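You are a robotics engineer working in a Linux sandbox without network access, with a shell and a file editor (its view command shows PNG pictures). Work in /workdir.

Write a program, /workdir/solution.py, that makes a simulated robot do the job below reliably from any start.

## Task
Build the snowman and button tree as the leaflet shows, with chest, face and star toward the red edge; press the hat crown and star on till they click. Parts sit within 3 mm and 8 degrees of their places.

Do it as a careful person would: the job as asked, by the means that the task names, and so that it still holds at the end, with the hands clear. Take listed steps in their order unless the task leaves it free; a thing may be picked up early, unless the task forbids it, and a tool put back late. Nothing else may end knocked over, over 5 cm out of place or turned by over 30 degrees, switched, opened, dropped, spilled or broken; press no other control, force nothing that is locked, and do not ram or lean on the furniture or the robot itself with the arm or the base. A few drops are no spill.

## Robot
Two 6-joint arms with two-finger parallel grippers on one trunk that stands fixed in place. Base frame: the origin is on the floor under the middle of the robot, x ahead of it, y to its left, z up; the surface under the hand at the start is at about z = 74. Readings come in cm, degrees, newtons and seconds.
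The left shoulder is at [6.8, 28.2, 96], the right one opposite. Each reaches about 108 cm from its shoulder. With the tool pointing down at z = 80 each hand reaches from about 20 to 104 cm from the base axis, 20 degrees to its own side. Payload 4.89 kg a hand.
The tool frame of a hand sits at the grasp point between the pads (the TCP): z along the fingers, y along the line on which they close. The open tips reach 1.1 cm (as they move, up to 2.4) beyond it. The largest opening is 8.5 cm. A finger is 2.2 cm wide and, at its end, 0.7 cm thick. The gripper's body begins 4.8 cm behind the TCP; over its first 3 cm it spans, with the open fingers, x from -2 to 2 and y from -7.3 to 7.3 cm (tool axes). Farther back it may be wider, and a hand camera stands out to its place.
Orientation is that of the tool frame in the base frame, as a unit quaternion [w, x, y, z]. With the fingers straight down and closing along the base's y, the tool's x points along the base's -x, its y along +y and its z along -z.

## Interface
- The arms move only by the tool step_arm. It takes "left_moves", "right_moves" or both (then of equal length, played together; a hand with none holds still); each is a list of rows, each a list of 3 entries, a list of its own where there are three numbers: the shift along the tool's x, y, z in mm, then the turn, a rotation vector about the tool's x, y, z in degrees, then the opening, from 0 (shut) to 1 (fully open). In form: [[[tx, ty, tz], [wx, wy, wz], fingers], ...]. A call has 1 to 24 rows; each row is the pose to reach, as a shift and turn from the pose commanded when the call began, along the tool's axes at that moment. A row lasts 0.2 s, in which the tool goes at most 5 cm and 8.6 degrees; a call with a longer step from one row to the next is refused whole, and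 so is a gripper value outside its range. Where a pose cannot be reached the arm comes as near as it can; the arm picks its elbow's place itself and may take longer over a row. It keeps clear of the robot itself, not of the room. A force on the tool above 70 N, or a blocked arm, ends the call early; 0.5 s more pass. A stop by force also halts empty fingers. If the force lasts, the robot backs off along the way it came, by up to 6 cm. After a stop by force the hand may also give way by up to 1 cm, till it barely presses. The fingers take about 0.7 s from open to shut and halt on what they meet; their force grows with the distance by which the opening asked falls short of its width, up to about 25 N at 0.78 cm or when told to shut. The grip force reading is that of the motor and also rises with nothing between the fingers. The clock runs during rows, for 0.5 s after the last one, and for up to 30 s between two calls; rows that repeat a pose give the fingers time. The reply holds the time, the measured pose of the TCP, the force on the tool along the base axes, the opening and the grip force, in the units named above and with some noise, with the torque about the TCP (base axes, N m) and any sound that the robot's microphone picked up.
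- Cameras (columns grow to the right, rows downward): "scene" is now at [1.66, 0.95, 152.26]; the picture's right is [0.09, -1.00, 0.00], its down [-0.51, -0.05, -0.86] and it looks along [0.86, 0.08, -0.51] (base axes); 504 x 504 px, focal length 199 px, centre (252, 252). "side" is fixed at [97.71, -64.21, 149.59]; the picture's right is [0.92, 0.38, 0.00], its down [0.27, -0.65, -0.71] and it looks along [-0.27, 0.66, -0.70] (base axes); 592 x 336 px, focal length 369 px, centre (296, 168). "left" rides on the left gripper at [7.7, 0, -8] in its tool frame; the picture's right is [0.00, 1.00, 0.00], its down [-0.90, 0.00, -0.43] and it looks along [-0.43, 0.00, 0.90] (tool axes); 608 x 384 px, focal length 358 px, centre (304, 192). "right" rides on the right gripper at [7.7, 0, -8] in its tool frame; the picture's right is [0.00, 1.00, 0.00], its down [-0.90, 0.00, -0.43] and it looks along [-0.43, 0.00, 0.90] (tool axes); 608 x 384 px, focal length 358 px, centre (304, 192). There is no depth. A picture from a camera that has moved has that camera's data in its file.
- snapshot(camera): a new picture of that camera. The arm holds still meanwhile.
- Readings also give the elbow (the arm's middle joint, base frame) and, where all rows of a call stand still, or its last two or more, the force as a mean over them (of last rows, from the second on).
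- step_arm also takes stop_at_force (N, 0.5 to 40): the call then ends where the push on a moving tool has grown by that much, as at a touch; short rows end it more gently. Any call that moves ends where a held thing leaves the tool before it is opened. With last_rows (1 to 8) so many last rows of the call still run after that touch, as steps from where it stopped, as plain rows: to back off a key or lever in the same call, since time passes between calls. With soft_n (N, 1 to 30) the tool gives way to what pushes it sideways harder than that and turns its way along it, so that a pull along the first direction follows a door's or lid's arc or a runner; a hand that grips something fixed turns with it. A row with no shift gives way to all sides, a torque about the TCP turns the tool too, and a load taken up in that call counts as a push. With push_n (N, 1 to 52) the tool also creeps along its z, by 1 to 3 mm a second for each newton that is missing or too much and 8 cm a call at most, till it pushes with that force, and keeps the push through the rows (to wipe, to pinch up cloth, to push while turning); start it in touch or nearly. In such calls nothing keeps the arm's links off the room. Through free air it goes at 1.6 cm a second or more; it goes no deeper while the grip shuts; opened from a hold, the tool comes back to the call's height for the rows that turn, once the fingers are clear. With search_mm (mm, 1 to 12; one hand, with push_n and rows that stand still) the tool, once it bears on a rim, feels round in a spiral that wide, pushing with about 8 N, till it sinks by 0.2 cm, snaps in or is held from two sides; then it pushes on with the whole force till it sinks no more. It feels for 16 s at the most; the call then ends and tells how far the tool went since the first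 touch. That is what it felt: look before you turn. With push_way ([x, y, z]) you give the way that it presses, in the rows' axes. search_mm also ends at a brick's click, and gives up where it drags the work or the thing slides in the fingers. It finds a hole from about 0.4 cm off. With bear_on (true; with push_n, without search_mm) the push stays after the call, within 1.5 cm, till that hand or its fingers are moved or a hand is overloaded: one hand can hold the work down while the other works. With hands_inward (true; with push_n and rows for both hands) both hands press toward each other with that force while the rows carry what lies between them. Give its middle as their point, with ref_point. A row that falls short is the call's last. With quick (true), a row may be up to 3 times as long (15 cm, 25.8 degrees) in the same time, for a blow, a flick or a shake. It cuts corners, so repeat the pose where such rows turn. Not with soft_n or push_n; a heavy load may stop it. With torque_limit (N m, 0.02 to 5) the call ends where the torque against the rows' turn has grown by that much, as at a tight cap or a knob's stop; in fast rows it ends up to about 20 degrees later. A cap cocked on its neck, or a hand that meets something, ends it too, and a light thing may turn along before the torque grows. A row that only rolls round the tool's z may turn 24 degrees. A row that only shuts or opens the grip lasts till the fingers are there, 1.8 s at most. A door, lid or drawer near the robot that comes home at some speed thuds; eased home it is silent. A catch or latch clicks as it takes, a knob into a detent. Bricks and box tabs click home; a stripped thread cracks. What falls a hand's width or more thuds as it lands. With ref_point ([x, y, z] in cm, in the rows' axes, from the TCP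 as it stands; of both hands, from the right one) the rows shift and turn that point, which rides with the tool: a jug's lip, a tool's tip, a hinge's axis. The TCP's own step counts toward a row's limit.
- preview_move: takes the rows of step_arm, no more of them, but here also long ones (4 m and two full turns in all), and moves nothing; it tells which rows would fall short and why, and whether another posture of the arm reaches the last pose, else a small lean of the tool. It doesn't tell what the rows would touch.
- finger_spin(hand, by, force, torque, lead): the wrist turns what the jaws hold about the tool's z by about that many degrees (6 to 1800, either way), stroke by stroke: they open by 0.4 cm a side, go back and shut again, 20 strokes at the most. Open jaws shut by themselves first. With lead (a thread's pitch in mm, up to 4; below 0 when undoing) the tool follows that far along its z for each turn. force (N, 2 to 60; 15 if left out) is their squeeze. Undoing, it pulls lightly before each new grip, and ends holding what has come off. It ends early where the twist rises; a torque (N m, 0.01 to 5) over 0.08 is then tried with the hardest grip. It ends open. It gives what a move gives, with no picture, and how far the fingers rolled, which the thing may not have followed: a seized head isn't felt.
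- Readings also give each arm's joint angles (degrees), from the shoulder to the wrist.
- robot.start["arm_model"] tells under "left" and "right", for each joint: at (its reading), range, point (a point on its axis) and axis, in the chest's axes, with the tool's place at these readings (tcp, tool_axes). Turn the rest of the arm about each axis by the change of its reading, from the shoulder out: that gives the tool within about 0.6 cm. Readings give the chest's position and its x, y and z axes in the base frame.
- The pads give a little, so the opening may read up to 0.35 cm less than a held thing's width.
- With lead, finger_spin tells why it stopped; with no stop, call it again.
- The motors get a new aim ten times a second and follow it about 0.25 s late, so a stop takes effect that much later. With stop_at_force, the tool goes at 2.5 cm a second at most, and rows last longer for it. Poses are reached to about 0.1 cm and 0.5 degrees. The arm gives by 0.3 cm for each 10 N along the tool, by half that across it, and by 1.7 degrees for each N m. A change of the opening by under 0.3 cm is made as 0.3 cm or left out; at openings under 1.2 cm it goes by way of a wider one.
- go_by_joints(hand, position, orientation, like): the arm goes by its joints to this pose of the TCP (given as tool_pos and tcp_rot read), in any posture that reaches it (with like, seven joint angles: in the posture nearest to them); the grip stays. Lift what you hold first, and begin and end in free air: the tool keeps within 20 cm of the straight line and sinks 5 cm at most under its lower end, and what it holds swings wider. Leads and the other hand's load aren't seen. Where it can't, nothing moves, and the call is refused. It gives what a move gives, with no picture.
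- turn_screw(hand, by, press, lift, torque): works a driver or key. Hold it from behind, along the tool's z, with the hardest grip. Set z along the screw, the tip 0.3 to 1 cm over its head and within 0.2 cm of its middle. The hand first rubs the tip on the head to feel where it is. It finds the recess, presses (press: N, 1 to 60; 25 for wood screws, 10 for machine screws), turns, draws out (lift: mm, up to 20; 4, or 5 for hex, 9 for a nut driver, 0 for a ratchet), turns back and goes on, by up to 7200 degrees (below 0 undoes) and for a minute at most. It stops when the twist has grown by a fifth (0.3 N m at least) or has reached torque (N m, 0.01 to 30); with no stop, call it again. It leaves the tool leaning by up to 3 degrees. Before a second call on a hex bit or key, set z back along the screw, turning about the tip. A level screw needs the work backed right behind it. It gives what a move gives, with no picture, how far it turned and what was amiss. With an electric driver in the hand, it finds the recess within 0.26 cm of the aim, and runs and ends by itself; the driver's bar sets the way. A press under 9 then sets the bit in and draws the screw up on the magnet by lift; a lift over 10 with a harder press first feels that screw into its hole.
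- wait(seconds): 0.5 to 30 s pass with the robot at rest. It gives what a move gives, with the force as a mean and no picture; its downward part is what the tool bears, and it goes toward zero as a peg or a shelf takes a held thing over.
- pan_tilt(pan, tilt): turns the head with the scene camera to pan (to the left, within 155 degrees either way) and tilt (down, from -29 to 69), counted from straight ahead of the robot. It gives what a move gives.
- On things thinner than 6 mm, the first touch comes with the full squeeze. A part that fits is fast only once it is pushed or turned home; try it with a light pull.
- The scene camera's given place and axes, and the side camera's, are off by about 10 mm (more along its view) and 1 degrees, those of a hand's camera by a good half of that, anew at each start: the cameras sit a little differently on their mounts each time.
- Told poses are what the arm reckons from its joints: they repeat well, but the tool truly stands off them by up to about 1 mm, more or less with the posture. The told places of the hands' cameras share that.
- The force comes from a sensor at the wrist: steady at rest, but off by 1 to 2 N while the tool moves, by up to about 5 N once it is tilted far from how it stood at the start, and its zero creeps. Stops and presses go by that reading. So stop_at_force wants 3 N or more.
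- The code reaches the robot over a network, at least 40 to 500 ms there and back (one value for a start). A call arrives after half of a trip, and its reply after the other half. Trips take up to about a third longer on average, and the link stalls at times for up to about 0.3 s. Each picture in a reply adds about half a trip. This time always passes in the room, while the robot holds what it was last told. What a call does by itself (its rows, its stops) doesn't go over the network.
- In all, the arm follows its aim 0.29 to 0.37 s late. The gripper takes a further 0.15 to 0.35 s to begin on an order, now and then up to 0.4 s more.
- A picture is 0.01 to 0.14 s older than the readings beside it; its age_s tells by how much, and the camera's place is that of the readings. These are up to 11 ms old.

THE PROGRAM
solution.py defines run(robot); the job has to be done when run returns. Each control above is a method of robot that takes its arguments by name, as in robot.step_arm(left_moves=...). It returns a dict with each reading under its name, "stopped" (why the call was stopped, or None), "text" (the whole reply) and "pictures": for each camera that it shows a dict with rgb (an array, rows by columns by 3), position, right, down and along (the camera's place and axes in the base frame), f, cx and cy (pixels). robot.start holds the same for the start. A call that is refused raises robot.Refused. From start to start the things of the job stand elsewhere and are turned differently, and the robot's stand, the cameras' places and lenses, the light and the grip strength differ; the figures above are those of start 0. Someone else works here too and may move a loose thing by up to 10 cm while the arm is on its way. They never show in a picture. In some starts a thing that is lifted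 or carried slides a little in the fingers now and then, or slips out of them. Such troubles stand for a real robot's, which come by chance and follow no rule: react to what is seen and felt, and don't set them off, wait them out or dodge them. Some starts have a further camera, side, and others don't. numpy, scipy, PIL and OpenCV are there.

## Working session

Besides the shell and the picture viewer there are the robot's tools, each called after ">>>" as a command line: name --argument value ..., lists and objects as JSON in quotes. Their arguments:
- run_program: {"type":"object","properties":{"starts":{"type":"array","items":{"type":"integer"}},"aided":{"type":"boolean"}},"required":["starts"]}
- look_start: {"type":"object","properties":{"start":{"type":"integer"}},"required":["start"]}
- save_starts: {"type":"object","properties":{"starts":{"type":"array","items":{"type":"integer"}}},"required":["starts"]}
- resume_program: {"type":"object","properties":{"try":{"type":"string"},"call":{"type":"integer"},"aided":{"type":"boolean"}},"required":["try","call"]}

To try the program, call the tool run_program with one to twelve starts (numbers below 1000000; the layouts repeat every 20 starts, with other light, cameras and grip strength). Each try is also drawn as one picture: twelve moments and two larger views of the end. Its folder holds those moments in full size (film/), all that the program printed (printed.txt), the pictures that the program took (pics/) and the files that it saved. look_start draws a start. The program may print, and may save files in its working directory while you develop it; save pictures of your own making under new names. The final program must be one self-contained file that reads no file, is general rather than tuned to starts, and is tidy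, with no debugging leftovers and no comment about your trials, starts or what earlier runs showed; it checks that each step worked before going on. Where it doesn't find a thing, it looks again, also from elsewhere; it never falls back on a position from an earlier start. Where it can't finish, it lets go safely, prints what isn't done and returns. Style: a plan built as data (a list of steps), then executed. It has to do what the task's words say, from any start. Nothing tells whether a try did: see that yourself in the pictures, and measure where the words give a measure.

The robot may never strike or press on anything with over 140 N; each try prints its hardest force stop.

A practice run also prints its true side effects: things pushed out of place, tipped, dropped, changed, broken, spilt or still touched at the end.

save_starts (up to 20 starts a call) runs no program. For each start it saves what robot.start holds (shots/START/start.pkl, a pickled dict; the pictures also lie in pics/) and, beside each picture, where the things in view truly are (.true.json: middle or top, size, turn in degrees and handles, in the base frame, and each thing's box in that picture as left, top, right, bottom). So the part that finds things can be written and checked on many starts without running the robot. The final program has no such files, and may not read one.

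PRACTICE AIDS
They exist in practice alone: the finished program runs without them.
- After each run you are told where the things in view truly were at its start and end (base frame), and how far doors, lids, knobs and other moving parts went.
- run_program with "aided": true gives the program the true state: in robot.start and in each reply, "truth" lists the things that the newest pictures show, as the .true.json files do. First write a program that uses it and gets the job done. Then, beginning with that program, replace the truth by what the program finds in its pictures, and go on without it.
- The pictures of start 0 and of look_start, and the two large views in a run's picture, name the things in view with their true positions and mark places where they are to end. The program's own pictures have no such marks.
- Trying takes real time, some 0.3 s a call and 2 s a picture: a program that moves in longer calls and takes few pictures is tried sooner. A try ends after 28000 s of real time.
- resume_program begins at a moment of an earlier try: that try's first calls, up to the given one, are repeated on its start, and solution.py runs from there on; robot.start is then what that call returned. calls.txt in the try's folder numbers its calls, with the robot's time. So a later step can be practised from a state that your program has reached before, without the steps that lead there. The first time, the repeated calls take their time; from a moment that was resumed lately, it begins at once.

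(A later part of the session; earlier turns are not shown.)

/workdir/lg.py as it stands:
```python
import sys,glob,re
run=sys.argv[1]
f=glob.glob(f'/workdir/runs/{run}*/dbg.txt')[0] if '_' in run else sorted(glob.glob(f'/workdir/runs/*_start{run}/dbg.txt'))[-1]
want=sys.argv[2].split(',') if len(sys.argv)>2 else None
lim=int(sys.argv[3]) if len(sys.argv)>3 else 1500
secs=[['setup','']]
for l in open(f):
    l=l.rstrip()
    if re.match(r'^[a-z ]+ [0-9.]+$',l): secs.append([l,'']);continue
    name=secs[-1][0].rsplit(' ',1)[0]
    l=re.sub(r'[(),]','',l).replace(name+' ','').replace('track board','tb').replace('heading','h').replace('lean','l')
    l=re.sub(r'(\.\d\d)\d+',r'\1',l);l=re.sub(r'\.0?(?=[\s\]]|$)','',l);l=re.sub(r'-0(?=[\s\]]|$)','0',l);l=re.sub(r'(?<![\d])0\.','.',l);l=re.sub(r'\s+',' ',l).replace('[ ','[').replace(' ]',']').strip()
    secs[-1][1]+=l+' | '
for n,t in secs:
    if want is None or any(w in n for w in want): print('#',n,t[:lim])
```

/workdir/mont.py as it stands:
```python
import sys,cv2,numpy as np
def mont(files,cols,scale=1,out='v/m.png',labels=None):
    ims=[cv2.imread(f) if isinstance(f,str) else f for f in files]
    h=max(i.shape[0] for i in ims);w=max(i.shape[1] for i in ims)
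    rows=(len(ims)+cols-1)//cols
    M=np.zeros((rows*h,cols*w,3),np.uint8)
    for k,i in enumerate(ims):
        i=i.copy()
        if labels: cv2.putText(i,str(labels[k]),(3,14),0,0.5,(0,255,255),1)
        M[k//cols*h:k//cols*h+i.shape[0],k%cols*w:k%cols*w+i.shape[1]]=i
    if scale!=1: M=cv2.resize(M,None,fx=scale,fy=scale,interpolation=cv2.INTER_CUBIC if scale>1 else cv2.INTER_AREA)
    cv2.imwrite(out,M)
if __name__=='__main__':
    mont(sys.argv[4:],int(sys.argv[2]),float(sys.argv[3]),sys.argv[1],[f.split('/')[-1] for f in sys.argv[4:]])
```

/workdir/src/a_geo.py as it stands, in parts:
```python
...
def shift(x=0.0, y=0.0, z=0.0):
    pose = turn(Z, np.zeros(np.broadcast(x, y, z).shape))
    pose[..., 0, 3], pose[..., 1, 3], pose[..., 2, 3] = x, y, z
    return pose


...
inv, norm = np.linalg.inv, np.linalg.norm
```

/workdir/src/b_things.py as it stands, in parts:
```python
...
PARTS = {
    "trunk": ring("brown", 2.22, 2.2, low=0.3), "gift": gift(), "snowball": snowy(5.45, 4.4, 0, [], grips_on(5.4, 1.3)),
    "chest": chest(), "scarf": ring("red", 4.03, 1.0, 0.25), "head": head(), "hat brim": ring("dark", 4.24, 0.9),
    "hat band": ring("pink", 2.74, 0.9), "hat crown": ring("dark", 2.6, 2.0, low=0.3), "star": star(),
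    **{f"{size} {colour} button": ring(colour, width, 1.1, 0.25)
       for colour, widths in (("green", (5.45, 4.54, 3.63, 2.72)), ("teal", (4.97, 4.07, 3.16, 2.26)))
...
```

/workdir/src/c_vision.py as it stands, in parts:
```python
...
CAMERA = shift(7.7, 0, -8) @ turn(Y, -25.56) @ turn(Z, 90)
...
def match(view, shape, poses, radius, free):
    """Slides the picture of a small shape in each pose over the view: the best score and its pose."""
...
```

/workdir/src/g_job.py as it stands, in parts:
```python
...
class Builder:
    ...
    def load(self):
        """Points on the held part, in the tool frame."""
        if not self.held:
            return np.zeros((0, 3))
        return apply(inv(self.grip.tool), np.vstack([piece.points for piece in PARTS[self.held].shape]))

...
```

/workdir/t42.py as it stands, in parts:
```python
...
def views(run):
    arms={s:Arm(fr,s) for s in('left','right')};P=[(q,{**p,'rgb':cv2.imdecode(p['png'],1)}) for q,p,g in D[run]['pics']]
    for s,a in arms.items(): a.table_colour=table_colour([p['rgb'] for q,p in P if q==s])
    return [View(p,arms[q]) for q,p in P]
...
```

```bash
cd /workdir; grep -h -B3 "   off" runs/026_start8*/dbg.txt | cut -c1-200 | head -90; grep -h "down" runs/026_start8{06,12}/dbg.txt | head -30
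```

```text
   sight medium green button 0.91 [94.68 -9.02 73.92] 0.0 0.0 [-0.13  0.23  0.01]
   take medium green button right cost 0.1 heading -200.0 lean 33.0 3.63 5.23
   pregrip 0.92 90 [-0.03 -0.04 -0.01]
   off None [ 0.14 -0.21  0.58]
--
   sight small teal button 0.88 [88.74 14.73 73.91] 0.0 0.0 [-0.2  -0.06  0.  ]
   take small teal button left cost 0.0 heading 90.0 lean 33.0 2.26 3.86
   pregrip 1.0 59 [0.04 0.09 0.  ]
   off None [-0.05  0.07  0.27]
--
   sight small teal button 0.92 [88.8  14.74 73.91] 0.0 0.0 [ 0.06  0.01 -0.  ]
   take small teal button left cost 0.0 heading -240.0 lean 33.0 2.26 3.86
   pregrip 1.0 59 [-0.01  0.1   0.  ]
   off None [-0.05  0.1   0.27]
--
   sight small teal button 0.92 [88.81 14.77 73.92] 0.0 0.0 [0.01 0.03 0.  ]
   take small teal button left cost 0.0 heading -210.0 lean 33.0 2.26 3.86
   pregrip 1.0 59 [-0.06  0.05  0.01]
   off None [0.01 0.06 0.29]
--
   sight small teal button 0.92 [88.78 14.85 73.91] 0.0 0.0 [-0.03  0.08 -0.  ]
   take small teal button left cost 0.6 heading -110.0 lean 33.0 2.26 3.86
   pregrip 1.0 60 [-0.03 -0.1   0.01]
   off None [-0.04  0.04  0.25]
--
   sight small teal button 0.86 [88.81 14.86 73.91] 0.0 0.0 [0.03 0.   0.  ]
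   take small teal button left cost 0.8 heading -140.0 lean 33.0 2.26 3.86
   pregrip 1.0 59 [-0.04 -0.06  0.01]
   off None [-0.06  0.07  0.27]
--
   sight medium teal button 0.87 [ 64.49 -32.72  74.44] 0.0 0.0 [0.13 0.02 0.  ]
   take medium teal button right cost 0.0 heading -50.0 lean 33.0 3.16 4.76
   pregrip 1.0 87 [ 0.05 -0.04  0.02]
   off None [-0.01  0.23 -0.1 ]
--
   sight star 0.81 [ 80.39 -13.72  73.94] 69.9 0.0 [ 0.07  0.01 -0.  ]
   take star right cost 0.0 heading -110.0 lean 33.0 1.2 2.8
   pregrip 0.94 60 [-0.02 -0.01  0.  ]
   off None [-0.05  0.27  0.05]
--
   sight medium green button 0.94 [ 68.15 -25.04  74.49] 0.0 0.0 [-0.03  0.08 -0.  ]
   take medium green button right cost 0.1 heading -260.0 lean 33.0 3.63 5.23
   pregrip 0.99 87 [-0.    0.05  0.03]
   off None [ 0.01  0.24 -0.1 ]
--
   sight medium green button 0.94 [ 68.14 -25.06  74.51] 0.0 0.0 [-0.01 -0.02  0.01]
   take medium green button right cost 0.0 heading -60.0 lean 33.0 3.63 5.23
   pregrip 1.0 87 [ 0.01 -0.03 -0.01]
   off None [-0.03  0.26 -0.02]
--
   sight medium green button 0.94 [ 68.16 -25.09  74.51] 0.0 0.0 [ 0.01 -0.02  0.  ]
   take medium green button right cost 0.0 heading -90.0 lean 33.0 3.63 5.23
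   pregrip 1.0 87 [-0.01 -0.04 -0.  ]
   off None [-0.02  0.26 -0.03]
--
   sight medium green button 0.94 [ 68.12 -25.04  74.5 ] 0.0 0.0 [-0.04  0.04 -0.  ]
   take medium green button right cost 0.8 heading -120.0 lean 33.0 3.63 5.23
   pregrip 0.99 87 [ 0.01 -0.07  0.01]
   off None [-0.02  0.28 -0.02]
--
   sight medium green button 0.94 [ 68.17 -25.04  74.5 ] 0.0 0.0 [ 0.05 -0.   -0.  ]
   take medium green button right cost 0.5 heading 60.0 lean 42.0 3.63 5.23
   pregrip 1.0 87 [0.01 0.06 0.01]
   off None [ 0.01  0.3  -0.04]
--
   sight medium green button 0.94 [ 68.18 -25.02  74.5 ] 0.0 0.0 [ 0.    0.02 -0.01]
   take medium green button right cost 1.3 heading -230.0 lean 42.0 3.63 5.23
   pregrip 1.0 87 [-0.05  0.01  0.01]
   off None [-0.03  0.26 -0.04]
--
   sight medium green button 0.94 [ 68.15 -25.05  74.49] 0.0 0.0 [-0.03 -0.03 -0.01]
   take medium green button right cost 2.1 heading -260.0 lean 33.0 3.63 5.23
   pregrip 0.92 86 [0.01 0.07 0.02]
   off None [ 0.03  0.29 -0.05]
--
   sight medium green button 0.94 [ 68.14 -25.09  74.51] 0.0 0.0 [-0.01 -0.04  0.02]
   take medium green button right cost 2.0 heading -60.0 lean 33.0 3.63 5.23
   pregrip 1.0 87 [ 0.05 -0.04 -0.  ]
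   off None [0.02 0.3  0.01]
--
   sight medium green button 0.94 [ 68.14 -25.08  74.51] 0.0 0.0 [-0.  0.  0.]
   take medium green button right cost 2.0 heading -90.0 lean 33.0 3.63 5.23
   pregrip 1.0 87 [ 0.03 -0.03  0.  ]
   off None [-0.01  0.28 -0.01]
--
   sight medium green button 0.93 [ 68.13 -25.04  74.51] 0.0 0.0 [-0.01  0.04 -0.  ]
   take medium green button right cost 2.8 heading -120.0 lean 33.0 3.63 5.23
   pregrip 1.0 87 [-0.02 -0.06 -0.  ]
   off None [-0.02  0.29 -0.02]
--
   down False left 0.1 of 12.4 [0.51 0.17 0.6 ] lag [ 0.01 -0.05]
   down False left 0.03 of 1.3 [ 0.4  -0.13  0.3 ] lag [-0.07 -0.01]
   down False left -0.01 of 14.08 [-0.04 -0.28  0.1 ] lag [-0.04 -0.01]
   down False left 0.04 of 10.67 [-0.45  0.22  0.3 ] lag [0.01 0.04]
   down False left 0.05 of 7.1 [ 0.   0.  -0.2] lag [-0.04 -0.03]
   down False left 0.02 of 6.1 [ 0.07  0.12 -0.2 ] lag [ 0.05 -0.01]
   down False left -0.01 of 3.1 [ 0.44 -0.05  1.  ] lag [-0.02 -0.04]
   down False left 0.04 of 2.2 [ 0.04 -0.3   0.3 ] lag [ 0.01 -0.01]
   down True left 0.78 of 1.3 [0.14 0.   0.1 ] lag [ 0.04 -0.02]
   down True left 0.73 of 1.3 [ 2.23 -0.99  1.4 ] lag [ 0.04 -0.02]
   down False left 0.21 of 1.3 [-0.33 -0.65  3.  ] lag [ 0.04 -0.02]
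   down False left 0.12 of 10.2 [-0.72  0.36 -0.2 ] lag [-0.25  0.05]
   down False left 0.15 of 9.1 [-0.77  0.65  0.3 ] lag [-0.2   0.02]
   down False left 0.12 of 8.0 [-0.8  -0.32 -1.4 ] lag [-0.08  0.14]
   down False left 0.11 of 6.9 [-0.67  0.27  0.6 ] lag [-0.24  0.07]
medium green button: the fingers did not get down to the medium green button; trying again
medium green button: the fingers did not get down to the medium green button; trying again
medium green button: the fingers did not get down to the medium green button; trying again
medium green button: the fingers did not get down to the medium green button; trying again
medium green button: the fingers did not get down to the medium green button; trying again
medium green button: the fingers did not get down to the medium green button; trying again
medium green button: the fingers did not get down to the medium green button; trying again
medium green button: the fingers did not get down to the medium green button; trying again
medium green button: the fingers did not get down to the medium green button; trying again
medium green button: the fingers did not get down to the medium green button; trying again
   down True left 11.34 of 12.03 [ 0.02  0.14 -0.9 ] lag [-0.01  0.05]
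   down True left 11.32 of 12.03 [ 0.1   0.56 -0.7 ] lag [-0.01  0.05]
   down False left 0.03 of 12.03 [ 0.36  0.01 -0.1 ] lag [-0.01  0.05]
   down True left 0.55 of 1.3 [ 0.25 -0.72  0.5 ] lag [ 0.  -0.1]
   down True left 0.55 of 1.3 [-0.01 -0.1   0.3 ] lag [ 0.  -0.1]
```

```bash
cd /workdir; cat src/c_vision.py
```

```text
# ---------------------------------------------------------------- vision

# Shades of each colour as log(R/G), log(B/G) and log(brightness), the table top being 0, 0, 0.
PALETTE = {
    "grey": [(0, 0, 0.05), (0, 0, -0.2), (0, 0, -0.45)],
    "white": [(0.045, -0.03, 0.45), (0.045, -0.03, 0.25), (0.05, -0.04, 0.05)],
    "dark": [(0.03, 0.01, -0.75), (0.03, 0.01, -1.1), (0, 0, -1.6)],
    "blue": [(-0.2, 0.2, -0.05), (-0.23, 0.22, -0.4), (-0.3, 0.25, -0.85)],
    "tan": [(0.13, -0.2, 0.35), (0.14, -0.22, 0.05), (0.17, -0.28, -0.35)],
    "wood": [(0.22, -0.36, 0.05), (0.27, -0.42, -0.35)],
    "brown": [(0.3, -0.22, -0.55), (0.24, -0.15, -0.9), (0.38, -0.3, -0.95), (0.25, -0.2, -1.4)],
    "red": [(1.15, -0.08, -0.5), (0.8, -0.08, -0.35), (1.0, -0.1, -1.0)],
    "pink": [(0.55, 0.15, -0.05), (0.65, 0.17, -0.55), (0.35, 0.1, 0.15)],
    "green": [(-0.75, -0.48, -0.5), (-0.6, -0.42, -1.1), (-0.4, -0.3, -0.2)],
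    "teal": [(-0.85, -0.12, -0.15), (-0.8, -0.14, -0.7), (-0.55, -0.15, -1.15), (-0.4, -0.08, 0.15)],
    "purple": [(0.25, 0.45, -0.2), (0.3, 0.58, -0.6), (0.3, 0.55, -1.1)],
    "yellow": [(0.28, -1.1, -0.1), (0.33, -1.15, -0.55), (0.22, -0.75, 0.1)],
    "orange": [(0.58, -0.55, -0.15), (0.62, -0.6, -0.6)],
}
SHADE_LOW, SHADE_STEP, SHADE_COUNT = np.array([-1.3, -1.7, -2.4]), np.array([0.025, 0.025, 0.08]), (120, 104, 44)
CAMERA = shift(7.7, 0, -8) @ turn(Y, -25.56) @ turn(Z, 90)


def likeness_tables():
    """For every shade, how likely it is to be each colour of the palette."""
    shades = (np.indices(SHADE_COUNT).reshape(3, -1).T + 0.5) * SHADE_STEP + SHADE_LOW
    nearness = {}
    for colour, samples in PALETTE.items():
        spreads = [[0.05 + 0.13 * np.hypot(r, b)] * 2 + [0.22] for r, b, _ in samples]
        squares = [(((shades - sample) / spread) ** 2).sum(1) for sample, spread in zip(samples, spreads)]
        nearness[colour] = (1 + np.min(squares, 0) / 6) ** -4
    total = sum(nearness.values())
    nearness["twig"] = nearness["brown"] + nearness["dark"] + nearness["grey"] * (shades[:, 2] < -0.2)
    # Paper and the board are warmer than the table, however they are lit.
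    warmth = shades[:, 0] - shades[:, 1]
    nearness["paper"] = total * np.interp(warmth, (0.025, 0.065, 0.16, 0.22), (0, 1, 1, 0)) * (abs(shades[:, 0]) < 0.15)
    return {colour: (value / total).astype(np.float32) for colour, value in nearness.items()}


LIKENESS = likeness_tables()


def table_colour(pictures):
    """The prevailing colour in pictures of the table."""
    pixels = np.vstack([rgb[:250:4, ::4].reshape(-1, 3) for rgb in pictures]) + 1.0
    pixels = pixels[pixels.mean(1) > 40]
    chroma = np.log(pixels[:, ::2] / pixels[:, 1:2])
    counts, edges, _ = np.histogram2d(*chroma.T, bins=np.linspace(-0.6, 0.6, 61))
    peak = np.unravel_index(np.argmax(cv2.GaussianBlur(counts, (0, 0), 1.2)), counts.shape)
    return np.median(pixels[abs(chroma - edges[list(peak)] - 0.01).max(1) < 0.05], 0)


def fill(image, pixels, value):
    corners = cv2.convexHull(np.clip(pixels * 8, -1e5, 1e5).round().astype(np.int32))
    cv2.fillConvexPoly(image, corners, value, shift=3)


class View:
    """A picture from a hand camera, with the means to project into it."""

    def __init__(self, picture, arm):
        self.arm, self.gap = arm, arm.gap
        self.told = shift(*picture["position"])
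        self.told[:3, :3] = Rotation.from_matrix(np.c_[picture["right"], picture["down"], picture["along"]]).as_matrix()
        self.tool = self.told @ inv(CAMERA)
        self.focal, self.middle = picture["f"], np.array([picture["cx"], picture["cy"]]) - 0.5
        self.raw = picture["rgb"]
        self.develop()
        self.uncover()

    def develop(self):
        """Balances the colours so that the table is grey, and notes each pixel's shade."""
        self.rgb = cv2.GaussianBlur((self.raw / self.arm.table_colour).astype(np.float32), (0, 0), 0.6)
        level = self.rgb + 0.08
        shade = np.log(np.dstack([level[..., ::2] / level[..., 1:2], level.mean(2)]))
        cells = np.moveaxis((shade - SHADE_LOW) / SHADE_STEP, 2, 0).astype(int)
        self.shade = np.ravel_multi_index(cells, SHADE_COUNT, mode="clip").astype(np.int32)

    @property
    def pose(self):
        return self.told @ self.arm.mount

    def uncover(self):
        """Marks the pixels that the fingers leave free."""
        covered = np.zeros(self.shade.shape, np.uint8)
        for block in finger_blocks(self.gap):
            fill(covered, self.project(apply(self.tool, block)), 1)
        self.free = cv2.dilate(covered, np.ones((9, 9), np.uint8)) == 0

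    def project(self, points):
        local = apply(inv(self.pose), points)
        return self.focal * local[..., :2] / np.maximum(local[..., 2:], 0.5) + self.middle

    def on_level(self, pixel, height):
        """The point at this height that a pixel shows."""
        ray = self.pose[:3, :3] @ np.r_[(pixel - self.middle) / self.focal, 1]
        return self.pose[:3, 3] + ray * (height - self.pose[2, 3]) / min(ray[2], -1e-3)

    def scale_at(self, point):
        """Pixels to a centimetre."""
        return self.focal / max(apply(inv(self.pose), point)[2], 5.0)

    def likeness(self, colour):
        return LIKENESS[colour][self.shade]

    def shows(self, pixels, margin=4):
        column, row = np.round(pixels).astype(int).T
        height, width = self.free.shape
        inside = (column >= margin) & (column < width - margin) & (row >= margin) & (row < height - margin)
        return inside & self.free[np.clip(row, 0, height - 1), np.clip(column, 0, width - 1)]


def pierces(eye, points, piece, beyond):
    """Whether the rays from the eye meet a solid piece before the points, or also beyond them."""
    start = piece.faces[:, :3] @ eye + piece.faces[:, 3] - (0.04 if beyond else 0)
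    slope = (points - eye) @ piece.faces[:, :3].T
    crossing = -start / np.where(abs(slope) < 1e-9, 1e-9, slope)
    enter = np.where(slope < 0, crossing, -np.inf).max(1)
    leave = np.where(slope >= 0, crossing, np.inf).min(1)
    return enter < np.minimum(leave, np.inf if beyond else 1)


def outline(view, shape, pose):
    """For each piece: its colour, points of its visible outline and their normals in the picture."""
    eye = apply(inv(pose), view.pose[:3, 3])
    for piece in shape:
        if piece.colour is None:
            continue
        pixels = view.project(apply(pose, piece.points))
        ring = cv2.convexHull(pixels.astype(np.float32), returnPoints=False)[:, 0]
        ring = np.r_[ring, ring[0]]
        sides = np.diff(pixels[ring], axis=0)
        lengths = norm(sides, axis=1) + 1e-9
        gone = np.r_[0, np.cumsum(lengths)]
        count = int(np.clip(gone[-1] / 3, 8, 120))
        marks = (np.arange(count) + 0.5) / count * gone[-1]
        side = np.searchsorted(gone, marks) - 1
        part = ((marks - gone[side]) / lengths[side])[:, None]
        points = piece.points[ring[side]] * (1 - part) + piece.points[ring[side + 1]] * part
        seen = view.shows(view.project(apply(pose, points)))
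        for other in shape:
            if other is not piece and other.faces is not None:
                seen &= ~pierces(eye, points, other, beyond=other.colour == piece.colour and not piece.hollow)
        if seen.any():
            normals = sides[side, ::-1] * [1, -1] / lengths[side, None]
            yield piece.colour, points[seen], -normals[seen] if piece.hollow else normals[seen]


def find_edges(view, colour, pixels, normals, reach):
    """How far along each normal the colour ends, and how surely."""
    steps = np.arange(-reach - 4, reach + 4.1, 0.5)
    probes = (pixels[:, None] + normals[:, None] * steps[:, None]).astype(np.float32)
    rgb = cv2.remap(view.rgb, probes, None, cv2.INTER_LINEAR, borderMode=cv2.BORDER_REPLICATE)
    like = LIKENESS[colour][cv2.remap(view.shade, probes, None, cv2.INTER_NEAREST, borderMode=cv2.BORDER_REPLICATE)]
    slope = norm(gaussian_filter1d(rgb, 1.4, axis=1, order=1), axis=2)
    slope += 0.3 * np.maximum(-gaussian_filter1d(like, 1.8, axis=1, order=1), 0)
    like = gaussian_filter1d(like, 1.4, axis=1)
    inside, outside = np.roll(like, 4, 1), np.roll(like, -4, 1)
    sure = slope / (slope + 0.015) * (0.15 + 0.85 * np.sqrt(inside)) * (1 - 0.6 * outside)
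    peak = (slope >= np.roll(slope, 1, 1)) & (slope >= np.roll(slope, -1, 1)) & (abs(steps) <= reach)
    best = np.argmax(peak * sure * np.exp(-(steps / reach) ** 2 / 2), 1)
    row = np.arange(len(pixels))
    before, at, after = slope[row, best - 1], slope[row, best], slope[row, np.minimum(best + 1, len(steps) - 1)]
    between = np.clip((before - after) / (2 * (before - 2 * at + after) - 1e-9), -1, 1)
    return steps[best] + between / 2, (peak * sure)[row, best]


Fit = namedtuple("Fit", "pose support points")


def fit(views, shape, pose, play, frame=None, reaches=(6, 4, 3, 2), slack=1.3, mount_play=None):
    """Moves a shape until its outline lies on the edges in the views.

    play is how far it may shift and turn along the axes of frame (by default level, at the shape's
    origin). With mount_play, the mount of the views' camera is fitted too. The support is the
    share of the outline that lies on an edge of the right colour.
    """
    frame = shift(*pose[:3, 3]) if frame is None else frame
    carried, arm = inv(frame) @ pose, views[0].arm
    spread = np.r_[play, mount_play or [0] * 6]
    state = np.r_[np.zeros(6), six_of(arm.mount) if mount_play else np.zeros(6)]
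    for reach in reaches:
        moved = frame @ nudge(state[:6])
        rows, offsets, weights = [np.zeros((0, 12))], [[]], [[]]
        for view in views:
            for colour, points, normals in outline(view, shape, moved @ carried):
                local = apply(carried, points)
                to_camera = inv(view.pose) @ moved
                seen = apply(to_camera, local)
                offset, sure = find_edges(view, colour, view.project(apply(moved, local)), normals, reach)
                pull = view.focal / seen[:, 2:] * np.c_[normals, -(normals * seen[:, :2]).sum(1) / seen[:, 2]]
                push = pull @ to_camera[:3, :3]
                rows.append(np.c_[push, np.radians(np.cross(local, push)), -pull, -np.radians(np.cross(seen, pull))])
                offsets.append(offset)
                weights.append(sure)
        rows, offsets, weights = np.concatenate(rows) * spread, np.concatenate(offsets), np.concatenate(weights)
        change = np.zeros(12)
        for softness in (1, 0.6, 0.4, 0.3, 0.25):
            trust = weights / (1 + ((offsets - rows @ change) / (softness * reach)) ** 2) ** 2
            change = np.linalg.solve(rows.T * trust @ rows + np.eye(12),
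                                     rows.T * trust @ offsets - state / np.maximum(spread, 1e-9))
        state += change * spread
        if mount_play:
            arm.mount = nudge(state[6:])
    on_edge = np.minimum(weights / 0.4, 1) * (abs(offsets - rows @ change) < slack)
    return Fit(frame @ nudge(state[:6]) @ carried, on_edge.sum() / max(len(on_edge), 1), len(on_edge))


def match(view, shape, poses, radius, free):
    """Slides the picture of a small shape in each pose over the view: the best score and its pose."""
    centre = apply(poses[0], shape[0].points.mean(0))
    scale = view.scale_at(centre)
    extent = max(norm(apply(pose, piece.points) - centre, axis=1).max() for pose in poses[:2] for piece in shape)
    half, reach = int(1.25 * extent * scale) + 5, int(radius * scale) + 1
    corner = np.round(view.project(centre)) - half
    shade, known = (cv2.warpAffine(image, np.c_[np.eye(2), reach - corner], (2 * (half + reach) + 1,) * 2,
                                   flags=cv2.INTER_NEAREST) for image in (view.shade, free.view(np.uint8)))
    colours = sorted({piece.colour for piece in shape})
    patches = [(LIKENESS[colour][shade] - 0.5) * known for colour in colours]
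    best = (-np.inf, poses[0])
    for pose in poses:
        eye = apply(inv(pose), view.pose[:3, 3])
        behind = pierces(eye, np.array([piece.points.mean(0) for piece in shape]), shape[0], False)
        labels = np.zeros((2 * half + 1,) * 2, np.uint8)
        for k in sorted(range(len(shape)), key=lambda k: 0 if k == 0 else -1 if behind[k] else 1):
            fill(labels, view.project(apply(pose, shape[k].points)) - corner, colours.index(shape[k].colour) + 1)
        scores, weights = 0, np.sqrt(np.bincount(labels.ravel(), minlength=len(colours) + 1)[1:] + 1)
        for label, (patch, weight) in enumerate(zip(patches, weights / weights.sum()), 1):
            inside = (labels == label).astype(np.float32)
            around = cv2.dilate(inside, np.ones((7, 7), np.uint8)) - inside
            kernel = inside / max(inside.sum(), 1) - around / max(around.sum(), 1)
            scores = scores + cv2.matchTemplate(patch, kernel, cv2.TM_CCORR) * weight
        _, score, _, spot = cv2.minMaxLoc(scores)
        if score > best[0]:
            found = view.on_level(view.project(centre) + spot - reach, centre[2])
            best = (score, shift(*(found - centre)) @ pose)
    return best


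def scan(views, patch, poses, inset):
    """For each pose of a large four-cornered patch: how much its colour ends along its sides."""
    corners, middle = patch.points[[0, 1, 3, 2]], patch.points.mean(0)
    ends = np.roll(corners, -1, 0)
    points = np.concatenate([corners + (ends - corners) * part for part in np.linspace(0.1, 0.9, 5)])
    outward = np.tile((corners + ends) / 2 - middle, (5, 1))
    outward *= inset / norm(outward, axis=1, keepdims=True)
    inner, outer = apply(poses, points - outward), apply(poses, points + outward)
    total, count = 0, 0
    for view in views:
        like = np.pad(np.where(view.free, cv2.blur(view.likeness(patch.colour), (5, 5)) ** 2, np.nan), 1, constant_values=np.nan)
        spots = np.clip(view.project(np.array([inner, outer])) + 1.5, 0, np.subtract(like.shape[::-1], 1)).astype(int)
        contrast = np.subtract(*like[spots[..., 1], spots[..., 0]])
        total, count = total + np.nan_to_num(contrast), count + np.isfinite(contrast)
    return (total / (count + 0.3)).mean(1)


def blobs(view, colour, radius, free, height, count):
    """The points at this height where the strongest patches of a colour lie."""
    spread = radius * view.scale_at(view.on_level(view.middle, height)) * 0.7
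    zoom = min(1.0, 3 / spread)
    like = cv2.resize(view.likeness(colour) * free, None, fx=zoom, fy=zoom, interpolation=cv2.INTER_AREA)
    contrast = cv2.GaussianBlur(like, (0, 0), spread * zoom) - 0.8 * cv2.GaussianBlur(like, (0, 0), 2 * spread * zoom)
    rows, columns = np.nonzero((contrast == cv2.dilate(contrast, np.ones((7, 7), np.uint8))) & (contrast > 0.08))
    order = np.argsort(-contrast[rows, columns])[:count]
    return [view.on_level((np.array([columns[k], rows[k]]) + 0.5) / zoom - 0.5, height) for k in order]


def shows_front(views, shape, pose):
    """Whether the chest's top button lies on the side that the pose calls its front."""
    evidence = 0.0
    for view, side in product(views, (1, -1)):
        spots = np.array([(0, -2.06 * side, 2.8), (0, -1.66 * side, 3.4)])
        pixels = view.project(apply(pose, spots))
        if view.shows(pixels).all() and not pierces(apply(inv(pose), view.pose[:3, 3]), spots, shape[0], False).any():
            button, snow = (cv2.getRectSubPix(view.rgb, (1, 1), tuple(pixel)).mean() for pixel in pixels)
            evidence += side * (0.6 - button / snow) * view.scale_at(pose[:3, 3]) ** 2
    return evidence >= 0
```

```bash
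cd /workdir; cat > q2.py <<'E'
from dev import *
import re,ast
for run in ('026_start806','026_start812','026_start805'):
    L=pickle.load(open(f'runs/{run}/views.pkl','rb'))
    M={}
    for l in open(f'runs/{run}/moves.txt'):
        m=re.match(r'(\d+) (\S+) (\w+) (\d+) (\[.*?\]) (\S+) (\[.*?\])',l);M[int(m[1])]=(ast.literal_eval(m[5]),np.array(ast.literal_eval(m[7])))
    print(run)
    for d in L:
        if d['tag'].startswith('pregrip') and d['call']+1 in M:
            p=d['pic'];T=shift(*p['position']);T[:3,:3]=np.c_[p['right'],p['down'],p['along']];tool=T@inv(CAMERA)
            n=d['tag'][8:]
            print('  ',n,(M[d['call']-1][1]-tool[:3,3]).round(2),(M[d['call']+1][1]-tool[:3,3]+[0,0,PARTS[n].height+1.2]).round(2))
E
python q2.py | head -90
```

```text
026_start806
   trunk [-0.01 -0.04 -0.02] [ 0.   -0.05  0.02]
   gift [ 0.06 -0.03 -0.01] [ 0.05 -0.01  0.01]
   snowball [ 0.07 -0.01 -0.05] [ 0.08 -0.01 -0.06]
   chest [ 0.03 -0.02 -0.05] [ 0.07 -0.06 -0.05]
   scarf [ 0.08 -0.03 -0.05] [ 0.1  -0.03 -0.03]
   head [ 0.09 -0.01 -0.02] [ 0.05 -0.04 -0.03]
   hat brim [ 0.02 -0.01 -0.02] [ 0.03 -0.03 -0.03]
   hat band [ 0.03 -0.01  0.  ] [ 0.06 -0.03  0.01]
   hat crown [ 0.05 -0.01 -0.02] [ 0.06 -0.02  0.04]
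   widest green button [ 0.01 -0.02  0.02] [ 0.03 -0.05 -0.03]
   widest teal button [ 0.04 -0.05  0.01] [ 0.05  0.01 -0.03]
   large green button [ 0.01 -0.03  0.02] [-0.03 -0.04 -0.03]
   large teal button [-0.   -0.03 -0.  ] [ 0.04 -0.   -0.06]
   medium green button [ 0.   -0.04  0.01] [ 0.04 -0.02 -0.  ]
   medium green button [ 0.03 -0.05 -0.01] [ 0.05 -0.08  0.  ]
   medium green button [-0.01 -0.04 -0.  ] [ 0.02 -0.04 -0.  ]
   medium green button [-0.   -0.03 -0.03] [ 0.01 -0.06 -0.02]
   medium green button [ 0.02 -0.05 -0.01] [ 0.02 -0.04 -0.  ]
   medium green button [ 0.02 -0.01 -0.01] [-0.01 -0.   -0.  ]
   medium green button [ 0.02 -0.03 -0.01] [ 0.04 -0.   -0.  ]
   medium green button [ 0.01 -0.03 -0.04] [ 0.02 -0.04  0.02]
   medium green button [-0.01 -0.08 -0.01] [ 0.02 -0.05  0.  ]
   medium green button [ 0.01 -0.03  0.01] [ 0.02 -0.05  0.04]
026_start812
   trunk [-0.08  0.05 -0.02] [-0.04  0.02  0.02]
   gift [-0.03 -0.01 -0.02] [-0.05  0.02  7.57]
   gift [-0.07  0.01 -0.03] [-0.09 -0.01 -0.05]
   gift [-0.08  0.05 -0.02] [-0.08  0.04 -0.03]
   snowball [-0.07 -0.05  0.02] [-0.06 -0.05 -0.02]
   chest [-0.07 -0.02 -0.  ] [-0.09 -0.02 -0.03]
   scarf [-0.06 -0.04 -0.02] [-0.07 -0.05 -0.04]
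   head [-0.06 -0.01 -0.02] [-0.07  0.   -0.01]
   hat brim [-0.09  0.04 -0.01] [-0.07  0.03 -0.01]
   hat band [-0.08 -0.04  0.01] [-0.08 -0.05 -0.03]
   hat crown [-0.08 -0.   -0.  ] [-0.05 -0.03  0.02]
   widest green button [-0.1  -0.   -0.02] [-0.08  0.03 -0.06]
   widest green button [-0.06  0.03 -0.  ] [-0.06  0.03 -0.02]
   widest green button [-0.05  0.02 -0.  ] [-0.08  0.02  0.03]
   widest teal button [-0.04  0.   -0.03] [-0.08  0.02 -0.02]
   large green button [-0.05  0.03 -0.01] [-0.05  0.03 -0.04]
   large green button [-0.05  0.04 -0.02] [-0.04  0.02 -0.06]
   large green button [-0.1  -0.01 -0.02] [-0.09 -0.01 -0.03]
   large green button [-0.08  0.05  0.  ] [-0.03  0.06 -0.05]
   large green button [-0.05  0.04 -0.01] [-0.05  0.01 -0.  ]
   large green button [-0.05  0.04 -0.01] [-0.06  0.04  0.  ]
   large green button [-0.08  0.05  0.  ] [-0.08  0.05 -0.05]
   large green button [-0.08  0.03  0.  ] [-0.04  0.03 -0.01]
   large green button [-0.07  0.02 -0.01] [-0.06  0.04 -0.03]
   large green button [-0.07  0.03 -0.03] [-0.08  0.06 -0.03]
026_start805
   trunk [ 0.02 -0.02 -0.02] [ 0.04 -0.01  0.01]
   gift [ 0.06 -0.01 -0.02] [ 0.08 -0.03  0.  ]
   snowball [ 0.04 -0.04 -0.04] [ 0.09 -0.05 -0.02]
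   chest [ 0.09 -0.02 -0.02] [ 0.07 -0.01  0.01]
   scarf [ 0.07 -0.03 -0.03] [ 0.07 -0.04 -0.02]
   head [ 0.07 -0.04 -0.02] [ 0.04 -0.02 -0.05]
   hat brim [ 0.04 -0.04 -0.01] [ 0.05 -0.03 -0.04]
   hat band [ 0.08 -0.02  0.  ] [ 0.09 -0.01 -0.01]
   hat crown [ 0.06 -0.04  0.01] [ 0.03 -0.03  0.02]
   widest green button [ 0.04 -0.06 -0.  ] [ 0.1  -0.07  0.04]
   widest teal button [ 0.03 -0.02  0.01] [ 0.07 -0.03  0.02]
   large green button [ 0.04 -0.01 -0.  ] [ 0.04 -0.02 -0.03]
   large teal button [ 0.06 -0.03 -0.03] [ 0.04 -0.04  0.04]
   medium green button [ 0.03 -0.05 -0.01] [-0.03 -0.09 -0.03]
   medium teal button [ 0.05 -0.03 -0.  ] [ 0.03 -0.02 -0.06]
   medium teal button [ 0.03 -0.04 -0.02] [ 0.06 -0.07  0.02]
   small green button [ 0.03 -0.07 -0.02] [ 0.05 -0.07  0.01]
   small teal button [ 0.07 -0.01 -0.02] [ 0.03 -0.01  0.04]
   star [-0.   -0.07 -0.  ] [ 0.05 -0.03  0.03]
   star [ 0.03 -0.05 -0.03] [ 0.06 -0.04  0.06]
```

```bash
cd /workdir; grep -n "star" runs/026_start810/printed.txt | head; grep -n "heard" runs/026_start810/dbg.txt | head -5;  awk '$1>=400 && $1<=416' runs/026_start810/moves.txt | cut -c1-250; awk '$1>=330 && $1<=338' runs/026_start819/moves.txt | cut -c1-250; grep -c "fell short" runs/02[46]*/dbg.txt
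```

```text
1:star: the right arm fell short; trying again (t 851.0 call 382)
2:star: the star stuck 2.4 cm above its place; trying again (t 891.2 call 409)
3:star: the star stuck 2.2 cm above its place; trying again (t 920.6 call 430)
4:star: the right arm stopped in row 14 (right hand): the force on the tool passed its limit at 95 N (the readings are from after the stop); trying again (t 926.9 call 433)
5:star: the right arm stopped in row 8 (right hand): the force on the tool passed its limit at 88 N (the readings are from after the stop); trying again (t 932.2 call 436)
6:star: the right arm stopped in row 6 (right hand): the force on the tool passed its limit at 82 N (the readings are from after the stop); trying again (t 937.1 call 439)
7:star: the right arm stopped in row 6 (right hand): the force on the tool passed its limit at 81 N (the readings are from after the stop); trying again (t 941.7 call 442)
8:star: the right arm stopped in row 9 (right hand): the force on the tool passed its limit at 78 N (the readings are from after the stop); trying again (t 947.3 call 445)
9:star: the right arm stopped in row 2 (right hand): the force on the tool passed its limit at 84 N (the readings are from after the stop); trying again (t 948.5 call 446)
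10:star: the right arm stopped in row 5 (right hand): the force on the tool passed its limit at 76 N (the readings are from after the stop); trying again (t 953.0 call 449)
126:    heard: snap t 440.5 call 199
254:    heard: snap t 846.0 call 379
305:    heard: pop t 939.0 call 440
310:    heard: snap t 944.4 call 443
400 879.2 right 4 [-1.0, -1.0, 1.0] 0.0 [84.61, 2.81, 94.48] 1.2 [2.7, 0.9, -0.4] [24.6, 50.3, 0.0, 59.8, 140.6, 102.9, -159.3] ["right joints allow a turn about the tool's z of: [330.0, -10.0]"]
401 880.6 right 2 [4.0, 0.0, -6.0] 0.0 [84.61, 2.78, 94.92] 1.2 [-0.3, 1.5, -6.5] [24.6, 50.1, 0.0, 59.4, 140.0, 103.1, -159.5] ["right joints allow a turn about the tool's z of: [330.0, -10.0]"]
402 882.2 right 8 [-16.0, 0.0, 25.0] 0.0 [84.71, 2.75, 94.46] 1.2 [1.0, 1.3, -4.9] [24.6, 50.4, 0.0, 59.6, 140.6, 103.0, -159.5] ["right joints allow a turn about the tool's z of: [330.0, -10.0]", "stopped in row 5 (right hand): the force on the tool
403 883.9 right 4 [-1.0, -0.0, 1.0] 0.0 [84.61, 2.74, 94.46] 1.2 [3.4, -0.2, -1.3] [24.7, 50.4, 0.0, 59.7, 140.5, 103.4, -159.0] ["right joints allow a turn about the tool's z of: [330.0, -10.0]"]
404 885.1 right 2 [4.0, 0.0, -6.0] 0.0 [84.65, 2.74, 94.91] 1.2 [0.0, 0.8, -7.0] [24.6, 50.2, 0.0, 59.1, 139.5, 103.2, -158.9] ["right joints allow a turn about the tool's z of: [330.0, -10.0]"]
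405 886.7 right 7 [-16.0, 0.0, 25.0] 0.0 [84.69, 2.71, 94.35] 1.2 [1.2, 1.6, -5.2] [24.6, 50.5, 0.0, 59.4, 140.1, 103.0, -158.9] ["right joints allow a turn about the tool's z of: [330.0, -10.0]", "stopped in row 5 (right hand): the force on the tool
406 888.4 right 4 [-1.0, -0.0, 2.0] 0.0 [84.66, 2.72, 94.35] 1.2 [2.8, 2.0, -2.0] [24.6, 50.5, 0.0, 59.5, 140.1, 103.1, -158.9] ["right joints allow a turn about the tool's z of: [330.0, -10.0]"]
407 889.6 right 2 [4.0, -0.0, -6.0] 0.0 [84.73, 2.84, 94.85] 1.2 [0.6, 0.9, -6.8] [24.6, 50.4, 0.0, 58.8, 139.3, 103.1, -158.8] ["right joints allow a turn about the tool's z of: [330.0, -10.0]"]
409 891.2 right 2 [-2.0, 0.0, 3.0] 0.0 [84.79, 2.84, 94.53] 1.2 [0.7, 1.0, -6.1] [24.6, 50.6, 0.0, 58.9, 139.6, 103.1, -158.8] ["right joints allow a turn about the tool's z of: [330.0, -10.0]"]
410 893.0 right 4 [-32.0, 0.0, -49.0] 0.0 [79.39, 2.76, 96.97] 1.2 [0.1, 1.1, -5.9] [26.3, 42.9, 0.0, 69.2, 141.9, 103.7, -157.3] ["right joints allow a turn about the tool's z of: [330.0, -10.0]"]
412 895.2 right 5 [32.0, 10.0, 50.0] 0.0 [84.82, 1.82, 94.68] 1.2 [1.4, 2.1, -2.0] [24.1, 50.0, 0.0, 59.8, 139.6, 103.5, -157.8] ["right joints allow a turn about the tool's z of: [330.0, -10.0]"]
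413 896.9 right 4 [0.0, 0.0, -0.0] 0.0 [84.8, 1.81, 94.65] 1.2 [1.8, 1.9, -1.6] [24.1, 50.0, 0.0, 59.8, 139.5, 103.5, -157.8] ["right joints allow a turn about the tool's z of: [330.0, -10.0]"]
414 898.3 right 7 [-13.0, 0.0, 22.0] 0.0 [84.92, 1.79, 94.49] 1.2 [2.2, 2.2, -3.6] [24.1, 50.1, 0.0, 59.9, 140.3, 103.6, -157.9] ["right joints allow a turn about the tool's z of: [330.0, -10.0]", "stopped in row 3 (right hand): the force on the tool
415 899.9 right 4 [-1.0, 1.0, 2.0] 0.0 [84.87, 1.74, 94.51] 1.2 [3.8, 3.4, -0.6] [24.1, 50.0, 0.0, 60.3, 140.6, 103.5, -157.9] ["right joints allow a turn about the tool's z of: [330.0, -10.0]"]
416 901.2 right 2 [4.0, -0.0, -6.0] 0.0 [84.94, 1.76, 94.95] 1.2 [0.4, 1.0, -6.9] [24.1, 49.8, 0.0, 59.7, 139.7, 103.5, -157.9] ["right joints allow a turn about the tool's z of: [330.0, -10.0]"]
330 717.0 left 16 [81.0, 550.0, -81.0] 1.0 [32.0, 32.03, 107.98] 8.53 [-0.2, 0.5, -0.3] [-8.0, -35.7, 0.0, 123.3, 87.6, 89.8, -7.9] ["left joints allow a turn about the tool's z of: [160.0, -180.0]", 'hardest press of base, trunk or arm so far: 47 N'
331 720.7 right 14 [-414.0, 59.0, -23.0] 1.0 [73.63, -26.04, 109.37] 8.53 [-1.0, 0.3, 0.0] [5.3, 18.4, 0.0, 82.5, 119.0, 99.1, -102.2] ["right joints allow a turn about the tool's z of: [270.0, -70.0]", 'hardest press of base, trunk or arm so far: 47
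332 724.3 right 14 [-121.0, -122.0, 306.0] 1.0 [91.74, -14.81, 81.5] 8.53 [-0.7, -0.4, -0.4] [12.7, 58.6, 0.0, 63.9, 152.0, 103.6, -158.1] ["right joints allow a turn about the tool's z of: [330.0, -10.0]", 'hardest press of base, trunk or arm so far
333 725.6 right 2 [8.0, -1.0, -10.0] 1.0 [91.93, -14.7, 82.72] 8.53 [-0.9, 0.0, -0.7] [12.8, 57.9, 0.0, 63.9, 152.2, 103.9, -158.1] ["right joints allow a turn about the tool's z of: [330.0, -10.0]", 'hardest press of base, trunk or arm so far: 47 N'
334 726.9 right 2 [19.0, -0.0, -30.0] 1.0 [91.87, -14.66, 86.28] 8.53 [-0.4, 0.2, -0.6] [12.8, 55.1, 0.0, 63.5, 149.1, 103.9, -158.1] ["right joints allow a turn about the tool's z of: [330.0, -10.0]", 'hardest press of base, trunk or arm so far: 47 
335 735.5 right 17 [61.0, 12.0, -74.0] 1.0 [92.69, -16.09, 95.82] 8.53 [-0.6, -0.4, -0.6] [8.4, 48.7, 0.0, 58.1, 134.5, 90.9, -60.4] ["right joints allow a turn about the tool's z of: [230.0, -110.0]", 'hardest press of base, trunk or arm so far: 47 
336 739.7 right 16 [15.0, -12.0, 0.0] 1.0 [93.24, -17.96, 95.98] 8.53 [0.4, -0.5, -1.1] [2.8, 48.9, 0.0, 56.8, 129.5, 74.6, 58.4] ["right joints allow a turn about the tool's z of: [110.0, -230.0]", 'hardest press of base, trunk or arm so far: 47 N']
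337 743.8 right 16 [-12.0, -68.0, 114.0] 1.0 [93.49, -19.34, 82.68] 8.53 [0.3, -0.7, -1.3] [-0.8, 57.5, 0.0, 62.5, 141.8, 64.4, 132.4] ["right joints allow a turn about the tool's z of: [40.0, -300.0]", 'hardest press of base, trunk or arm so far: 47
runs/024_start600/dbg.txt:0
runs/024_start601/dbg.txt:0
runs/024_start602/dbg.txt:0
runs/024_start603/dbg.txt:0
runs/024_start606/dbg.txt:0
runs/024_start608/dbg.txt:0
runs/024_start609/dbg.txt:0
runs/024_start612/dbg.txt:0
runs/024_start614/dbg.txt:0
runs/024_start615/dbg.txt:0
runs/024_start616/dbg.txt:0
runs/024_start619/dbg.txt:2
runs/026_start800/dbg.txt:0
runs/026_start803/dbg.txt:0
runs/026_start804/dbg.txt:0
runs/026_start805/dbg.txt:0
runs/026_start806/dbg.txt:0
runs/026_start807/dbg.txt:0
runs/026_start809/dbg.txt:0
runs/026_start810/dbg.txt:2
runs/026_start811/dbg.txt:0
runs/026_start812/dbg.txt:0
runs/026_start814/dbg.txt:0
runs/026_start819/dbg.txt:3
```

```bash
cd /workdir; awk '$1>=374 && $1<=386' runs/026_start810/moves.txt | cut -c1-150; grep -n -B8 -A3 "fell short" runs/026_start819/dbg.txt | cut -c1-170; grep -n -B6 -A3 "fell short" runs/024_start619/dbg.txt | cut -c1-170; grep -n "^38[0-3]" runs/026_start810/calls.txt | cut -c1-400
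```

```text
374 837.4 right 4 [0.0, 0.0, 0.0] 0.0 [83.94, 3.66, 94.54] 1.2 [0.4, 0.8, -0.6] [25.1, 49.8, 0.0, 60.9, 142.0, 102.2, -160.8] ["right joints allow a t
375 839.6 right 7 [-14.0, 0.0, 21.0] 0.0 [83.89, 3.61, 92.2] 1.2 [-0.4, 0.4, 4.1] [25.1, 51.0, 0.0, 62.5, 145.0, 102.1, -160.8] ["right joints allow a
376 841.5 right 5 [-3.0, 0.0, 4.0] 0.0 [83.88, 3.6, 92.18] 1.2 [-0.8, -0.4, 10.5] [25.1, 51.0, 0.0, 62.6, 145.4, 102.2, -160.8] ["right joints allow a
377 842.9 right 3 [-1.0, 0.0, 2.0] 0.0 [83.88, 3.6, 92.17] 1.2 [-1.4, -0.3, 14.8] [25.1, 51.0, 0.0, 62.7, 145.7, 102.3, -160.8] ["right joints allow a
378 844.4 right 3 [-1.0, 0.0, 2.0] 0.0 [83.88, 3.61, 92.16] 1.2 [-3.7, -0.9, 18.2] [25.1, 51.1, 0.0, 62.6, 145.6, 102.3, -160.8] ["right joints allow 
379 846.0 right 4 [-2.0, 0.0, 3.0] 0.0 [83.87, 3.59, 92.08] 1.2 [-4.8, -3.6, 20.8] [25.1, 51.1, 0.0, 62.8, 145.8, 102.5, -160.8] ["right joints allow 
380 847.2 right 2 [0.0, -0.0, 1.0] 0.0 [83.9, 3.6, 92.08] 1.2 [-4.8, -4.3, 22.1] [25.1, 51.2, 0.0, 62.4, 145.1, 102.5, -160.6] ["right joints allow a 
381 849.5 right 1 [-0.0, 0.0, 0.0] 0.28 [83.89, 3.59, 92.08] 2.44 [0.1, 0.7, -1.0] [25.1, 51.1, 0.0, 62.7, 145.4, 102.5, -160.6] ["right joints allow 
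382 851.0 right 3 [36.0, -0.0, -54.0] 0.28 [84.08, 3.64, 97.05] 2.44 [0.5, 0.6, -1.5] [25.0, 48.8, 0.0, 58.7, 138.1, 102.1, -160.5] ["right joints all
383 853.3 right 4 [-33.0, 0.0, -25.0] 1.0 [80.01, 3.42, 97.39] 8.53 [0.8, 1.0, -1.2] [26.1, 43.5, 0.0, 67.6, 141.6, 102.2, -159.9] ["right joints allo
385 855.8 right 4 [38.0, -1.0, 16.0] 0.33 [84.02, 3.68, 98.08] 2.76 [-0.2, 0.8, -1.2] [25.1, 48.3, 0.0, 57.9, 136.8, 102.3, -160.0] ["right joints all
210-   place small green button heading -69.0 lean 33.0 short 0 cost 0.1
211-   down False left 0.08 of 3.6 [-0.06  0.13 -0.2 ] lag [-0.01 -0.04]
212-   track board 0.96 153 [-0.05  0.01  0.1 ]
213-   verify small green button 0.71 41 [-0.02 -0.   -0.06  0.    0.   -0.  ]
214-small teal button 661.3
215-   sight small teal button 0.92 [77.77 15.07 74.49] 0.0 0.0 [ 0.04 -0.05  0.01]
216-   take small teal button right cost 0.4 heading -100.0 lean 33.0 2.26 3.86
217-   pregrip 1.0 60 [-0.03 -0.07  0.01]
218:   off fell short [0.31 0.07 1.19]
219-small teal button: the fingers did not get down to the small teal button; trying again
220-   sight small teal button 0.92 [77.73 14.99 74.49] 0.0 0.0 [-0.04 -0.08 -0.  ]
221-   take small teal button left cost 0.0 heading 70.0 lean 33.0 2.26 3.86
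--
225-   track board 0.99 219 [ 0.04 -0.08 -0.09]
226-   tip 1.0 10 [-0.01 -0.  ]
227-   place small teal button heading 71.0 lean 33.0 short 0 cost 0.1
228-   down False left 0.03 of 2.5 [ 1.24 -0.85 -1.6 ] lag [0.   0.01]
229-   track board 0.99 172 [-0.02  0.01 -0.16]
230-   verify small teal button 0.91 34 [-0.   -0.03 -0.03  0.    0.   -0.  ]
231-star 707.7
232-   blocked at [ 91.74 -14.81  81.5 ] [  13.   59.   64.  152.  104. -158.]
233:   stopped: fell short [ 91.87 -14.66  86.28] [-0.4  0.2 -0.6] 8.53
234:star: the right arm fell short; trying again
235-   sight star 0.85 [ 93.88 -15.82  74.96] 91.5 93.7 [-0.01 -0.02  0.01]
236-   take star right cost 4.0 heading -129.0 lean 37.0 4.5 6.1
237-   pregrip 0.93 112 [-0.02  0.01 -0.02]
204-   track board 0.91 161 [-0.09 -0.08  0.27]
205-   verify small green button 0.83 40 [0.04 0.11 0.05 0.   0.   0.  ]
206-small teal button 604.4
207-   sight small teal button 0.92 [77.84 15.03 74.49] 0.0 0.0 [ 0.11 -0.06  0.01]
208-   take small teal button right cost 0.4 heading -100.0 lean 33.0 2.26 3.86
209-   pregrip 1.0 56 [-0.04 -0.04  0.01]
210:   stopped: fell short [77.82 14.6  83.27] [-0.3 -1.6 -0.9] 3.85
211:small teal button: the right arm fell short; trying again
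212-   sight small teal button 0.92 [77.76 15.03 74.49] 0.0 0.0 [-0.08  0.01 -0.  ]
213-   take small teal button left cost 0.0 heading 70.0 lean 33.0 2.26 3.86
214-   pregrip 1.0 65 [0.04 0.06 0.01]
380:380 847.2 s step_arm
381:381 849.5 s step_arm
382:382 851.0 s step_arm
383:383 853.3 s step_arm
```

```bash
cd /workdir; python lg.py 026_start812 gift 6000 | cut -c1-190; python lg.py 026_start800 star 6000 | cut -c1-190
```

```text
# gift 163.3 sight .83 [54.15 33.13 74.45] -2.5 0 [-.03 -.05 0] | take left cost .1 h -3 l 33 2.6 4.2 | pregrip .08 177 [.06 -.06 0] | gift: the is no longer under the fingers; trying again 
# star 675.7 sight .87 [97.77 -8.59 74.68] 40.7 90.3 [0 .25 .03] | take right cost 2.1 h -139 l 36 4.96 6.56 | pregrip .92 109 [0 -.07 -.02] | gap 5.01 [-1.3 -2.3 .3] | put down [70.7 -18.5 
```

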